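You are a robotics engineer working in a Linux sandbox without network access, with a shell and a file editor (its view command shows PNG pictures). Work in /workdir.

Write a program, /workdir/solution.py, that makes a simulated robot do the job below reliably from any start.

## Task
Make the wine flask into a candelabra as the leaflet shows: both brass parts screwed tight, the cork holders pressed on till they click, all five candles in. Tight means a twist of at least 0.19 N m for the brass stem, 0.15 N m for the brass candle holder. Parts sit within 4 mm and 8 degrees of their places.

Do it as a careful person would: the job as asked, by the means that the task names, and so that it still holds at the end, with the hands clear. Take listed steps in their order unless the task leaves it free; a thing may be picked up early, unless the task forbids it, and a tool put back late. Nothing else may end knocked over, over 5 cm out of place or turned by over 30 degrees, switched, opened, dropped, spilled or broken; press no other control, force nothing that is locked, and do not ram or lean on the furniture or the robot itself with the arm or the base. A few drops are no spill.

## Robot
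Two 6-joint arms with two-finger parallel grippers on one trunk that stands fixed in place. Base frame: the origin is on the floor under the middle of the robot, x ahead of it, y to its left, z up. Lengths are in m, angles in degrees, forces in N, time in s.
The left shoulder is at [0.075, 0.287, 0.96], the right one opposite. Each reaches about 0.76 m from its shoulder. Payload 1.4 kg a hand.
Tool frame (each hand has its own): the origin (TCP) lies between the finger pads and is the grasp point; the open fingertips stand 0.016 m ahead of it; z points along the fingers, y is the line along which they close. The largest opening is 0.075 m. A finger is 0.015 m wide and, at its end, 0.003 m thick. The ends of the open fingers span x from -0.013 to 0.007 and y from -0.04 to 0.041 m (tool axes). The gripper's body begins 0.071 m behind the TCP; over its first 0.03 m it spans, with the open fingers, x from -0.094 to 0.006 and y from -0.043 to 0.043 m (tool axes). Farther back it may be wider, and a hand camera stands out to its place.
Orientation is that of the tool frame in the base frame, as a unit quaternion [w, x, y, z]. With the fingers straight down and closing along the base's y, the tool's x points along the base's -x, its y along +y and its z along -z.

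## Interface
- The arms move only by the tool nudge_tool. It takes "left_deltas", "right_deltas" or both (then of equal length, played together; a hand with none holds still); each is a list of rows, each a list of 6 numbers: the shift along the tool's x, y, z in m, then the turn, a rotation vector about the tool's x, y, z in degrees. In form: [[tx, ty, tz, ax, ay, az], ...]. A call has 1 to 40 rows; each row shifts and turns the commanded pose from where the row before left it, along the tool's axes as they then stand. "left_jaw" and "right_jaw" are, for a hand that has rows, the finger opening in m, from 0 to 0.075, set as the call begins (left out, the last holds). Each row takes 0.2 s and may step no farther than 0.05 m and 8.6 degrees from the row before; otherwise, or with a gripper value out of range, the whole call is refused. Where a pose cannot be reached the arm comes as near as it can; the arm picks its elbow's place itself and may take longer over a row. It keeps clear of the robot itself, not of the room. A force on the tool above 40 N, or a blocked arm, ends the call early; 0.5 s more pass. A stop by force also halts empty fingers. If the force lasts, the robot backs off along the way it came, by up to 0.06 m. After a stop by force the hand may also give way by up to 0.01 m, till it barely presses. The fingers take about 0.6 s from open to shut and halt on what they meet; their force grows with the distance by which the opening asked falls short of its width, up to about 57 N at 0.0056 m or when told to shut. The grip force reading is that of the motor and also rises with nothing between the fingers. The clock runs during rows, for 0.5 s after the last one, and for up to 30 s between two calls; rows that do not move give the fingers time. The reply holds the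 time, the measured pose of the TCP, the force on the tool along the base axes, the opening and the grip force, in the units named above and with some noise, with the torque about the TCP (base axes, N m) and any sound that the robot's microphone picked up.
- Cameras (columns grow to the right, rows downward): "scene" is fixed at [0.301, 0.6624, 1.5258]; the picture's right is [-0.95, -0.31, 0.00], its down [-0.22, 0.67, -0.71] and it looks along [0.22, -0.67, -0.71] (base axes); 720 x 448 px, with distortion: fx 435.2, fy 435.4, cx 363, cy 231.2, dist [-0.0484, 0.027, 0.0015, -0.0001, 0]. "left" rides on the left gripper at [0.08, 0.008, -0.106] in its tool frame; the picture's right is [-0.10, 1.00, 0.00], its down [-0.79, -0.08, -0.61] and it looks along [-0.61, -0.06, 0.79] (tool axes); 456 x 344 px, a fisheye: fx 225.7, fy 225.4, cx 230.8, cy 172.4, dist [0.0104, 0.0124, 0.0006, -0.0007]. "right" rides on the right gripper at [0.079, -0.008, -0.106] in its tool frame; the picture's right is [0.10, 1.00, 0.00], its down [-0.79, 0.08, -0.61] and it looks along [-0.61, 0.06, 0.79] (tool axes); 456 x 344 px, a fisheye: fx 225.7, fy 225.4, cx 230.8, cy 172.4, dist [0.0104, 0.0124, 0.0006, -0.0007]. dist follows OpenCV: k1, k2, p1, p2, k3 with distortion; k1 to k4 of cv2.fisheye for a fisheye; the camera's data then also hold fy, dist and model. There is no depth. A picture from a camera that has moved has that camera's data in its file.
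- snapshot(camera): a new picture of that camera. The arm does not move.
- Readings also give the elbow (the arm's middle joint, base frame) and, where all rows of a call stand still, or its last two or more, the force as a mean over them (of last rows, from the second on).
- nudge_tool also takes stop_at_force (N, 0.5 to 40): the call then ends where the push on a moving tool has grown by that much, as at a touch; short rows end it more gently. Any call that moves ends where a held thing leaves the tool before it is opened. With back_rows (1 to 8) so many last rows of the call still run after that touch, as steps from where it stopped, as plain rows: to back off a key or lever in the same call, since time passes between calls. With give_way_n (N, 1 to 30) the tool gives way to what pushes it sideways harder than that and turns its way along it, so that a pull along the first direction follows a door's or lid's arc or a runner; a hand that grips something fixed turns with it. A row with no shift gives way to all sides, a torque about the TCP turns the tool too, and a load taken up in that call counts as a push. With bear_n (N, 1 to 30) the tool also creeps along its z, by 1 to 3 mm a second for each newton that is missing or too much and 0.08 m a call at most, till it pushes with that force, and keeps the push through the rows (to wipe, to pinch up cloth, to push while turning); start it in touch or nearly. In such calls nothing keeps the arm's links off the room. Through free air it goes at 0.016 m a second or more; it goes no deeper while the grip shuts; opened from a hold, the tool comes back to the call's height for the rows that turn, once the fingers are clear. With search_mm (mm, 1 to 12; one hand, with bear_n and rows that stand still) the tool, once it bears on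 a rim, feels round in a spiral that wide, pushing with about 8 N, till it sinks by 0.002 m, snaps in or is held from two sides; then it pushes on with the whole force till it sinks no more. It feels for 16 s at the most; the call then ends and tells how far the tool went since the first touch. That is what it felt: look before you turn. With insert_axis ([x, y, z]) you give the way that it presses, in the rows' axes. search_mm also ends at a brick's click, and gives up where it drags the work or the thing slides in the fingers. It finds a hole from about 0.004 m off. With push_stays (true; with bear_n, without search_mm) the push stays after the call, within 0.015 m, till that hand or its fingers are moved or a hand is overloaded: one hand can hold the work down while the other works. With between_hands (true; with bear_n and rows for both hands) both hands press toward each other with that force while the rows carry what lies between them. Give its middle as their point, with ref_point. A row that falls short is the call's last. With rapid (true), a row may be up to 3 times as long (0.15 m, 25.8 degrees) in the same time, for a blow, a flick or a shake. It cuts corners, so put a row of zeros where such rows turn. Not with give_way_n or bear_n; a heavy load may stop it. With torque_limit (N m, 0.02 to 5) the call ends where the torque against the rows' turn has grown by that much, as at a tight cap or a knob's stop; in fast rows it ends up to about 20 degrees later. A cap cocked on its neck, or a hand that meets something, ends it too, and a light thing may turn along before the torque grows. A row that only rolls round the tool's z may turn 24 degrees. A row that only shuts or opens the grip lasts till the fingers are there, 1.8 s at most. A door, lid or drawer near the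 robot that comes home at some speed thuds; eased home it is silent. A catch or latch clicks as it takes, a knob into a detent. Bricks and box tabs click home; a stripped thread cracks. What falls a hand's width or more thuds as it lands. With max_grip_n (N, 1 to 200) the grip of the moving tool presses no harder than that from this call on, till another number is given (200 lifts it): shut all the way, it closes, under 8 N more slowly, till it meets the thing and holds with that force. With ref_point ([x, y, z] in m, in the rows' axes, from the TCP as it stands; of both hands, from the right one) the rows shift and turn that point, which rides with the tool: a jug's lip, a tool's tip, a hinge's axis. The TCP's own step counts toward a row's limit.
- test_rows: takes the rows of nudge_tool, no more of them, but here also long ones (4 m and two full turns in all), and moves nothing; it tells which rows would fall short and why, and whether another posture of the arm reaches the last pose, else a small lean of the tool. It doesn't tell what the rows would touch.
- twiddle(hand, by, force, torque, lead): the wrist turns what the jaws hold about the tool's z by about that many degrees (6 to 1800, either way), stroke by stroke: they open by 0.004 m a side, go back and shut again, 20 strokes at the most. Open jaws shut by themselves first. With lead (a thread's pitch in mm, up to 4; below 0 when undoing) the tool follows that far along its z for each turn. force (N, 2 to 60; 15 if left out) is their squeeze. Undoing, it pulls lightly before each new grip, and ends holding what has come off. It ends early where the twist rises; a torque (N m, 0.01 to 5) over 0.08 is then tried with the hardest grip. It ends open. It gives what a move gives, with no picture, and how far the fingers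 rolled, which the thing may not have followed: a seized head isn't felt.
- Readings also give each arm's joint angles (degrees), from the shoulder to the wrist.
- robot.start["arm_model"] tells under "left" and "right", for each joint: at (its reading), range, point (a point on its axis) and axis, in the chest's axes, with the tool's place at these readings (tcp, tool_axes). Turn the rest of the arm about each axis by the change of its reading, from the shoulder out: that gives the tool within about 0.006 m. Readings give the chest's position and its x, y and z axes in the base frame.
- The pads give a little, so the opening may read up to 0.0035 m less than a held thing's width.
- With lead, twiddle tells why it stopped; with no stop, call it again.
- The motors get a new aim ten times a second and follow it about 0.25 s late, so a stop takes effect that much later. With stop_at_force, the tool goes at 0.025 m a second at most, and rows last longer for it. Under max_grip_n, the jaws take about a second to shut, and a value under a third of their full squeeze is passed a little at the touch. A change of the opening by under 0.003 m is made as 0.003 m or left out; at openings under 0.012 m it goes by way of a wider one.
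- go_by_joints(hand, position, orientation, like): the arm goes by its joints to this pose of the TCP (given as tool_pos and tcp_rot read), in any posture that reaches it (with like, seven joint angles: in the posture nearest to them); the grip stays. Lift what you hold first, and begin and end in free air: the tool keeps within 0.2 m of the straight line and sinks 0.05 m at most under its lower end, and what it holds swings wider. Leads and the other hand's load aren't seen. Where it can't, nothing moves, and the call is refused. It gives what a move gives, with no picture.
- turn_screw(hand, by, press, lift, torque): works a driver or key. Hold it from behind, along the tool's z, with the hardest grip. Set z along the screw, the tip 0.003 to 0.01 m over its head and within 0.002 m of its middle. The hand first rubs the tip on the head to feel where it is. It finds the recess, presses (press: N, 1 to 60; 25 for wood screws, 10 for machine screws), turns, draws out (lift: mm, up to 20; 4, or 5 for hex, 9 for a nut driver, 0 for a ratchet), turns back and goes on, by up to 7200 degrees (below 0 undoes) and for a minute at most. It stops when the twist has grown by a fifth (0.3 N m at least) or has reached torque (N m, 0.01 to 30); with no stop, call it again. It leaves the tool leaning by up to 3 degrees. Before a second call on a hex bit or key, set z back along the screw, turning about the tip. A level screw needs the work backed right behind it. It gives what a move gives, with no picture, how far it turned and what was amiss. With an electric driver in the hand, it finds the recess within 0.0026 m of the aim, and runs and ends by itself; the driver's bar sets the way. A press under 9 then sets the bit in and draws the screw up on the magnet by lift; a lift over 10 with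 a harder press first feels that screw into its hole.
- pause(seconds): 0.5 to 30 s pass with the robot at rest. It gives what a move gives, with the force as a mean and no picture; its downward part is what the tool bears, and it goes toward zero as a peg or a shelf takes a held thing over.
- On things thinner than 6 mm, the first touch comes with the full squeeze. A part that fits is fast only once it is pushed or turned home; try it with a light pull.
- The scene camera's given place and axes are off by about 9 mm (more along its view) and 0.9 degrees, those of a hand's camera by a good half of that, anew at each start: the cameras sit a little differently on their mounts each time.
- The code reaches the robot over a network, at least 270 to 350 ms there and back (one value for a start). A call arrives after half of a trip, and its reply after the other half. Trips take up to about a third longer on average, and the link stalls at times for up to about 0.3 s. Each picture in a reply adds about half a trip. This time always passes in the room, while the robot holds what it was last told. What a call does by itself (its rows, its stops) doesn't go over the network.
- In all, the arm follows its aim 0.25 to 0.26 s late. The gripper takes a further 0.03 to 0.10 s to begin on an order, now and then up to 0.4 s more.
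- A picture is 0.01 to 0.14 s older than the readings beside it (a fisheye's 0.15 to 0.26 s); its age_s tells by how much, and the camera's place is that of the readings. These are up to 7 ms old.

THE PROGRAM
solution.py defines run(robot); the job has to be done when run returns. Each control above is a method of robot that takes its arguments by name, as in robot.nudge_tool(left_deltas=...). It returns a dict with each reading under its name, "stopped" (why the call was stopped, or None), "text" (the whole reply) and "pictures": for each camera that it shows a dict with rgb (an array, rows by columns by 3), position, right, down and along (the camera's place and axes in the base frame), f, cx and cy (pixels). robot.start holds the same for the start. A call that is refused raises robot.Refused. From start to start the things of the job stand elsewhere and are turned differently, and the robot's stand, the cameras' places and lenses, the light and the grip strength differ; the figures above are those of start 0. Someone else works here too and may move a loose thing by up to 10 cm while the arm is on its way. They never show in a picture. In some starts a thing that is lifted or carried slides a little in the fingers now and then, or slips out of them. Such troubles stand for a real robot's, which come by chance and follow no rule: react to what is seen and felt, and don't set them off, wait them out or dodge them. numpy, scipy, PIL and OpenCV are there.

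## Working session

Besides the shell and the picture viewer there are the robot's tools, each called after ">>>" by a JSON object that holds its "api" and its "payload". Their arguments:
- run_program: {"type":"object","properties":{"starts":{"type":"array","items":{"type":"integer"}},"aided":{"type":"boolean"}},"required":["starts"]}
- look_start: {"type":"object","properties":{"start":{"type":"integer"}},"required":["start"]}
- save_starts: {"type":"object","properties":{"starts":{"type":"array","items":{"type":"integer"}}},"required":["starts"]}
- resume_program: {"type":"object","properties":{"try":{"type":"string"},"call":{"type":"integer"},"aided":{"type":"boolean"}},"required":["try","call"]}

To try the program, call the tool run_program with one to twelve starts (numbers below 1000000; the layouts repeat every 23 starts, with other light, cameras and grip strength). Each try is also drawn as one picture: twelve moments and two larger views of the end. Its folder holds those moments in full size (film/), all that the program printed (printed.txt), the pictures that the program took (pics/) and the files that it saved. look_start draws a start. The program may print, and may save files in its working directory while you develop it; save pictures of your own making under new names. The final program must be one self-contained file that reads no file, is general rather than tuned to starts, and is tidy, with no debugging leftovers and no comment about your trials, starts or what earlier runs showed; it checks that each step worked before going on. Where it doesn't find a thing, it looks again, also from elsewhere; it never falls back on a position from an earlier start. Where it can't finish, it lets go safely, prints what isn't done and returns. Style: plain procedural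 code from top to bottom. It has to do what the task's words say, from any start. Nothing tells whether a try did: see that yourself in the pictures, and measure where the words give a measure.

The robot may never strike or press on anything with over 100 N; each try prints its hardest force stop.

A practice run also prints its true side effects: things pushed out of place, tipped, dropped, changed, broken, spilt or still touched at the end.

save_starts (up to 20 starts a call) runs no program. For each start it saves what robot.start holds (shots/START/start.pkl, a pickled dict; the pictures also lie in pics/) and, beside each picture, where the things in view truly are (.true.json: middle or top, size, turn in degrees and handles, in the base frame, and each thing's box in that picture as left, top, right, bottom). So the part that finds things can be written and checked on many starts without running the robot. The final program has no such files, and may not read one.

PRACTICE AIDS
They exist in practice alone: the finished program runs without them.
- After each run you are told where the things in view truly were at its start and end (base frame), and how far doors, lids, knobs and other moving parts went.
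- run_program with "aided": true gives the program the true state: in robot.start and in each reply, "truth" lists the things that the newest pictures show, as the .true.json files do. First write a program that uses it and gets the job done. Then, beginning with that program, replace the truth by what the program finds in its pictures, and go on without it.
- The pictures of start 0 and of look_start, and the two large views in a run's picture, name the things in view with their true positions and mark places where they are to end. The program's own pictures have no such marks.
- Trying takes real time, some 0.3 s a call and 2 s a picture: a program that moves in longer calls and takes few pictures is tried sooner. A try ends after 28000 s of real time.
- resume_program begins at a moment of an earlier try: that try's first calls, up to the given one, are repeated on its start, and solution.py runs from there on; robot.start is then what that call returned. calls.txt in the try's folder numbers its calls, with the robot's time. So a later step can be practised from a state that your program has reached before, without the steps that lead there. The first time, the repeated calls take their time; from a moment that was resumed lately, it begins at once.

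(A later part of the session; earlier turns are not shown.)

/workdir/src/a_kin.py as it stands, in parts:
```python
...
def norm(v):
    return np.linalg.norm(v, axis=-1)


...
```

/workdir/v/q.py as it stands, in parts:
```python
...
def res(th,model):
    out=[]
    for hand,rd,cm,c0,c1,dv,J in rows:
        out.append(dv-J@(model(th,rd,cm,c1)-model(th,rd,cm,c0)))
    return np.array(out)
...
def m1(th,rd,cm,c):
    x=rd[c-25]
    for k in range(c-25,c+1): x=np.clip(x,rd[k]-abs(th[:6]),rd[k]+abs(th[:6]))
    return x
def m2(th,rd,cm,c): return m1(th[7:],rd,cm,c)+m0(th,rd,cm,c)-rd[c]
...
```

```bash
cd /workdir && sed -i '/^print(.now/,$d' v/q.py && cat >> v/q.py <<'E'
R0=res(np.zeros(7),m0);X=[];Y=[]
for r,(hand,rd,cm,c0,c1,dv,J) in zip(R0,rows):
    y=r@J[:,0]/(J[:,0]@J[:,0]);dq=rd[c1]-rd[c0];dl=cm[c1]-rd[c1]-cm[c0]+rd[c0]
    print(hand[0],c0,c1,'res %.2f true dq1 %.2f | q1'%(y,y+dq[0]),' '.join('%.0f'%(100*(rd[k][0]-rd[c0][0])) for k in range(c0+2,c1)),'| dq5 %.2f lag1 %.2f %.2f'%(dq[4],(cm[c0]-rd[c0])[0],(cm[c1]-rd[c1])[0]))
    X.append([dq[0],dq[4],dl[0],dl[4],dl[1]]);Y.append(y)
X=np.array(X);Y=np.array(Y);k=abs(X[:,0])<.17
w=np.linalg.lstsq(X[k],Y[k])[0];print(w,(Y[k]-X[k]@w).std(),Y[k].std())
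E
./py v/q.py 2>&1 | cut -c1-170
```

```text
55
r 147 152 res 0.03 true dq1 -0.00 | q1 -1 -2 -3 | dq5 0.41 lag1 0.05 0.00
r 238 243 res 0.30 true dq1 -0.54 | q1 -82 -82 -85 | dq5 -0.20 lag1 -0.01 -0.21
r 243 250 res -0.04 true dq1 0.03 | q1 35 20 10 5 7 | dq5 0.45 lag1 -0.21 -0.25
r 250 255 res 0.06 true dq1 0.01 | q1 -5 -6 -5 | dq5 -0.21 lag1 -0.25 -0.25
r 255 259 res -0.04 true dq1 -0.02 | q1 1 1 | dq5 0.26 lag1 -0.25 -0.24
r 259 265 res -0.16 true dq1 -0.02 | q1 5 5 5 15 | dq5 0.01 lag1 -0.24 -0.09
r 265 274 res 0.20 true dq1 0.03 | q1 -10 -13 -13 -7 -12 -15 -17 | dq5 -0.53 lag1 -0.09 -0.22
r 274 277 res -0.02 true dq1 0.02 | q1 4 | dq5 0.44 lag1 -0.22 -0.28
l 302 313 res 0.19 true dq1 0.03 | q1 2 -21 -19 -19 -21 -22 -23 -17 -16 | dq5 -0.42 lag1 0.31 -0.17
l 323 334 res -0.02 true dq1 0.01 | q1 7 -2 -4 -2 -3 0 4 5 3 | dq5 0.30 lag1 -0.17 -0.14
l 334 340 res -0.06 true dq1 -0.01 | q1 5 5 5 6 | dq5 0.01 lag1 -0.14 0.03
l 340 346 res -0.15 true dq1 0.02 | q1 15 15 15 17 | dq5 0.03 lag1 0.03 0.06
l 346 353 res 0.04 true dq1 0.14 | q1 22 17 13 12 9 | dq5 0.33 lag1 0.06 -0.14
l 353 364 res 0.09 true dq1 -0.01 | q1 -7 -8 -17 -17 -13 -18 -15 -11 -10 | dq5 -0.36 lag1 -0.14 -0.17
l 364 382 res -0.02 true dq1 0.03 | q1 -1 -4 -5 -3 -2 -11 -6 -8 -3 -4 -0 -9 -3 3 4 5 | dq5 0.29 lag1 -0.17 -0.18
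l 382 394 res -0.01 true dq1 0.04 | q1 19 7 13 20 20 10 12 8 5 5 | dq5 0.09 lag1 -0.18 -0.17
l 394 412 res -0.06 true dq1 -0.01 | q1 -0 -3 -11 -12 -8 -2 1 -3 -7 -6 -18 -14 -3 -3 1 5 | dq5 -0.05 lag1 -0.17 -0.20
l 412 429 res 0.07 true dq1 -0.05 | q1 1 -4 -2 -2 -3 1 5 -9 -8 -6 -7 -8 -10 -8 -11 | dq5 -0.36 lag1 -0.20 -0.14
l 429 440 res -0.09 true dq1 0.03 | q1 11 12 4 -1 -2 13 13 13 13 | dq5 0.21 lag1 -0.14 -0.09
l 440 447 res 0.11 true dq1 -0.02 | q1 -1 -6 -5 -9 -12 | dq5 0.22 lag1 -0.09 -0.13
l 447 459 res 0.11 true dq1 0.02 | q1 19 16 15 13 11 1 2 -2 -8 -9 | dq5 -0.03 lag1 -0.13 -0.15
l 459 463 res -0.09 true dq1 0.01 | q1 4 9 | dq5 0.52 lag1 -0.15 -0.22
l 463 469 res -0.01 true dq1 -0.02 | q1 4 -1 -1 -0 | dq5 -0.28 lag1 -0.22 -0.16
l 508 514 res -0.10 true dq1 -0.00 | q1 12 12 12 9 | dq5 -0.02 lag1 -0.08 -0.03
l 534 539 res 0.02 true dq1 0.02 | q1 7 -1 -1 | dq5 0.28 lag1 -0.07 -0.10
l 201 211 res 0.06 true dq1 0.03 | q1 -3 -4 -5 -7 -4 -2 -3 -3 | dq5 -0.52 lag1 0.08 0.11
l 211 222 res 0.00 true dq1 -0.01 | q1 -2 -9 -16 -15 -6 -3 -1 -3 -1 | dq5 0.18 lag1 0.11 0.10
l 248 258 res 0.26 true dq1 -0.26 | q1 -63 -57 -52 -55 -58 -55 -52 -51 | dq5 -0.94 lag1 0.31 -0.05
l 258 273 res -0.11 true dq1 -0.20 | q1 -33 -29 -23 -14 -17 -25 -24 -22 -26 -18 -16 -12 -9 | dq5 0.21 lag1 -0.05 -0.08
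l 273 291 res 0.12 true dq1 0.03 | q1 -12 -4 -7 -11 -20 -21 -20 -17 -15 -16 -18 -15 -13 -15 -12 -9 | dq5 -0.58 lag1 -0.08 -0.07
l 291 306 res -0.06 true dq1 -0.02 | q1 6 3 -2 1 3 2 -0 -3 2 -3 -5 8 4 | dq5 0.41 lag1 -0.07 -0.01
l 306 324 res 0.04 true dq1 -0.04 | q1 -2 4 -2 -10 -12 -5 -10 -13 -15 -12 -14 -12 -4 -4 1 -8 | dq5 0.01 lag1 -0.01 0.04
l 324 342 res 0.01 true dq1 0.06 | q1 -4 1 2 4 7 13 12 5 0 -0 -1 7 9 2 -4 4 | dq5 -0.18 lag1 0.04 -0.13
l 385 394 res 0.06 true dq1 -0.04 | q1 2 5 -1 -10 -8 -9 -10 | dq5 -0.26 lag1 0.09 0.07
l 394 402 res -0.01 true dq1 -0.02 | q1 5 -1 -1 0 1 -0 | dq5 0.16 lag1 0.07 0.09
l 402 408 res 0.07 true dq1 0.01 | q1 10 10 10 -6 | dq5 0.01 lag1 0.09 0.05
l 408 414 res 0.03 true dq1 0.03 | q1 2 2 2 -0 | dq5 0.01 lag1 0.05 -0.04
l 414 432 res -0.12 true dq1 -0.04 | q1 6 11 8 5 3 8 7 13 17 14 14 15 14 20 16 9 | dq5 -0.08 lag1 -0.04 0.14
l 432 438 res -0.04 true dq1 0.03 | q1 10 10 10 6 | dq5 0.08 lag1 0.14 -0.01
l 438 450 res -0.02 true dq1 0.03 | q1 -9 -12 -10 -10 -8 -4 -6 -6 -3 5 | dq5 0.30 lag1 -0.01 -0.01
l 450 454 res 0.03 true dq1 -0.03 | q1 -1 -5 | dq5 -0.22 lag1 -0.01 0.11
l 454 458 res 0.05 true dq1 0.03 | q1 -2 -2 | dq5 0.10 lag1 0.11 0.07
l 458 462 res 0.02 true dq1 0.03 | q1 1 1 | dq5 0.12 lag1 0.07 0.07
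l 462 468 res 0.01 true dq1 0.09 | q1 7 11 11 8 | dq5 0.27 lag1 0.07 0.09
l 468 481 res 0.20 true dq1 0.14 | q1 -0 -4 -16 -22 -7 -2 -4 1 -4 -2 -6 | dq5 -0.12 lag1 0.09 0.11
l 481 493 res 0.20 true dq1 0.12 | q1 1 -5 -4 -3 -1 5 -9 -9 -9 -8 | dq5 0.51 lag1 0.11 0.04
l 493 512 res -0.08 true dq1 -0.40 | q1 -53 -44 -34 -25 -31 -35 -29 -35 -34 -30 -31 -32 -40 -43 -37 -35 -31 | dq5 -1.16 lag1 0.04 0.03
l 512 515 res 0.08 true dq1 0.04 | q1 -4 | dq5 -0.31 lag1 0.03 0.11
l 515 519 res 0.07 true dq1 -0.01 | q1 -4 -8 | dq5 0.00 lag1 0.11 0.10
l 519 522 res 0.01 true dq1 0.01 | q1 -0 | dq5 0.23 lag1 0.10 0.07
l 530 537 res 0.15 true dq1 -0.03 | q1 -6 -5 -12 -15 -19 | dq5 -0.54 lag1 0.47 0.11
l 537 554 res -0.00 true dq1 -0.02 | q1 -3 -2 -5 -3 7 5 8 -2 -3 -2 -3 -2 -2 -1 -2 | dq5 0.19 lag1 0.11 0.08
l 147 159 res 0.09 true dq1 0.38 | q1 36 30 30 27 31 31 35 31 32 29 | dq5 -0.40 lag1 0.74 0.26
l 159 164 res 0.15 true dq1 -0.13 | q1 -35 -21 -28 | dq5 -0.46 lag1 0.26 0.30
l 164 167 res -0.02 true dq1 -0.02 | q1 -0 | dq5 0.25 lag1 0.30 0.24
[-0.79 -0.   -0.21  0.01 -0.  ] 0.04749387250844304 0.07926948237636479
```

```bash
cd /workdir && sed -i '/^R0=res/,$d' v/q.py && cat >> v/q.py <<'E'
def cost(B):
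    r=res(B,m1);return np.minimum(r**2,.8).sum(1).mean()**.5
B=np.array([.2,.04,.04,.03,.03,.05])
for it in range(2):
  for j in range(6):
    c=[]
    for b in np.arange(0,.31,.03):
        B[j]=b;c.append(cost(B))
    B[j]=.03*np.argmin(c)
    if it: print(j,np.round(c,3).tolist())
print(B,res(B,m1).std(0),np.median(abs(res(B,m1)),0))
for r,(hand,rd,cm,c0,c1,dv,J) in zip(res(B,m1),rows):
    if norm(r)>.7: print(hand[0],c0,c1,'dq',(rd[c1]-rd[c0]).round(1),r)
E
./py v/q.py 2>&1 | cut -c1-170
```

```text
55
0 [0.819, 0.757, 0.71, 0.639, 0.612, 0.656, 0.718, 0.764, 0.799, 0.822, 0.831]
1 [0.632, 0.612, 0.627, 0.655, 0.668, 0.68, 0.689, 0.714, 0.73, 0.75, 0.78]
2 [0.642, 0.612, 0.621, 0.667, 0.722, 0.765, 0.803, 0.827, 0.85, 0.868, 0.882]
3 [0.614, 0.612, 0.647, 0.683, 0.713, 0.742, 0.768, 0.787, 0.817, 0.837, 0.849]
4 [0.615, 0.612, 0.638, 0.67, 0.723, 0.779, 0.83, 0.868, 0.904, 0.93, 0.945]
5 [0.614, 0.612, 0.612, 0.612, 0.613, 0.614, 0.615, 0.616, 0.616, 0.617, 0.618]
[0.12 0.03 0.03 0.03 0.03 0.06] [0.29 0.52 0.35] [0.2  0.23 0.22]
r 238 243 dq [-0.8  0.5  1.  -1.1 -0.2  0.3] [-0.43  0.52 -0.55]
r 243 250 dq [ 0.1 -0.3  1.7 -1.9  0.4  0.1] [ 0.68  0.44 -0.93]
r 265 274 dq [-0.2  0.1  0.1 -0.2 -0.5 -0. ] [-0.32  0.73  0.43]
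l 364 382 dq [ 0.1 -1.6  1.6 -1.6  0.3 -0. ] [-0.64 -0.88  0.49]
l 382 394 dq [ 0.1  1.7 -2.   1.8  0.1 -0.1] [ 0.4   1.31 -0.63]
l 394 412 dq [ 0.1 -0.5  0.7 -0.8 -0.1 -0. ] [-0.   -0.76  0.57]
l 248 258 dq [-0.5 -0.9  1.5 -0.1 -0.9 -0.6] [-0.55 -0.65  0.46]
l 324 342 dq [ 0.   0.  -0.  -0.5 -0.2  0. ] [-0.33 -0.78  0.22]
l 462 468 dq [ 0.1 -0.   0.1  0.1  0.3  0. ] [-0.01 -1.63  0.22]
l 468 481 dq [-0.1 -0.  -0.1  0.2 -0.1 -0. ] [ 0.27 -1.68 -0.2 ]
l 481 493 dq [-0.1 -0.4  0.1  0.4  0.5 -0. ] [-0.33 -1.32 -0.29]
l 530 537 dq [-0.2 -0.2  0.2 -0.3 -0.5 -0. ] [-0.    0.18  0.71]
l 159 164 dq [-0.3  1.1  0.5 -1.7 -0.5 -0.1] [-0.55 -0.29  0.9 ]
```

```bash
cd /workdir && python3 - <<'E'
s=open('v/q.py').read()
s=s.replace('''    x=rd[c-25]
    for k in range(c-25,c+1): x=np.clip(x,rd[k]-abs(th[:6]),rd[k]+abs(th[:6]))
    return x''','''    key=(id(rd),tuple(th))
    if key not in C:
        x=rd[1];C[key]={}
        for k in sorted(rd): x=C[key][k]=np.clip(x,rd[k]-abs(th[:6]),rd[k]+abs(th[:6]))
    return C[key][c]
C={}''').replace('np.arange(0,.31,.03)','np.arange(0,.25,.02)').replace('.03*np','.02*np')
open('v/q.py','w').write(s)
E
./py v/q.py 2>&1 | cut -c1-170
```

```text
55
0 [0.809, 0.77, 0.74, 0.705, 0.658, 0.604, 0.56, 0.526, 0.511, 0.515, 0.538, 0.566, 0.586]
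1 [0.534, 0.511, 0.512, 0.527, 0.539, 0.541, 0.541, 0.545, 0.551, 0.56, 0.576, 0.594, 0.601]
2 [0.55, 0.527, 0.511, 0.516, 0.539, 0.569, 0.594, 0.619, 0.642, 0.661, 0.675, 0.684, 0.692]
3 [0.527, 0.511, 0.516, 0.54, 0.567, 0.594, 0.625, 0.655, 0.679, 0.699, 0.71, 0.721, 0.736]
4 [0.514, 0.511, 0.525, 0.545, 0.57, 0.606, 0.649, 0.698, 0.747, 0.793, 0.823, 0.852, 0.876]
5 [0.511, 0.511, 0.511, 0.512, 0.511, 0.512, 0.512, 0.512, 0.513, 0.513, 0.513, 0.513, 0.513]
[0.16 0.02 0.04 0.02 0.02 0.  ] [0.22 0.4  0.34] [0.14 0.18 0.19]
r 238 243 dq [-0.8  0.5  1.  -1.1 -0.2  0.3] [-0.14 -0.03 -0.73]
r 243 250 dq [ 0.1 -0.3  1.7 -1.9  0.4  0.1] [ 0.62  0.49 -0.78]
l 382 394 dq [ 0.1  1.7 -2.   1.8  0.1 -0.1] [-0.42  0.4  -0.55]
l 394 412 dq [ 0.1 -0.5  0.7 -0.8 -0.1 -0. ] [ 0.47 -0.32  0.75]
l 429 440 dq [ 0.1 -0.1 -0.1  0.   0.2 -0. ] [-0.39 -0.04 -0.66]
l 462 468 dq [ 0.1 -0.   0.1  0.1  0.3  0. ] [ 0.31 -1.18  0.09]
l 468 481 dq [-0.1 -0.  -0.1  0.2 -0.1 -0. ] [ 0.31 -1.7  -0.21]
l 481 493 dq [-0.1 -0.4  0.1  0.4  0.5 -0. ] [-0.25 -1.33 -0.23]
l 530 537 dq [-0.2 -0.2  0.2 -0.3 -0.5 -0. ] [0.04 0.23 0.72]
l 159 164 dq [-0.3  1.1  0.5 -1.7 -0.5 -0.1] [-0.02  0.22  1.06]
```

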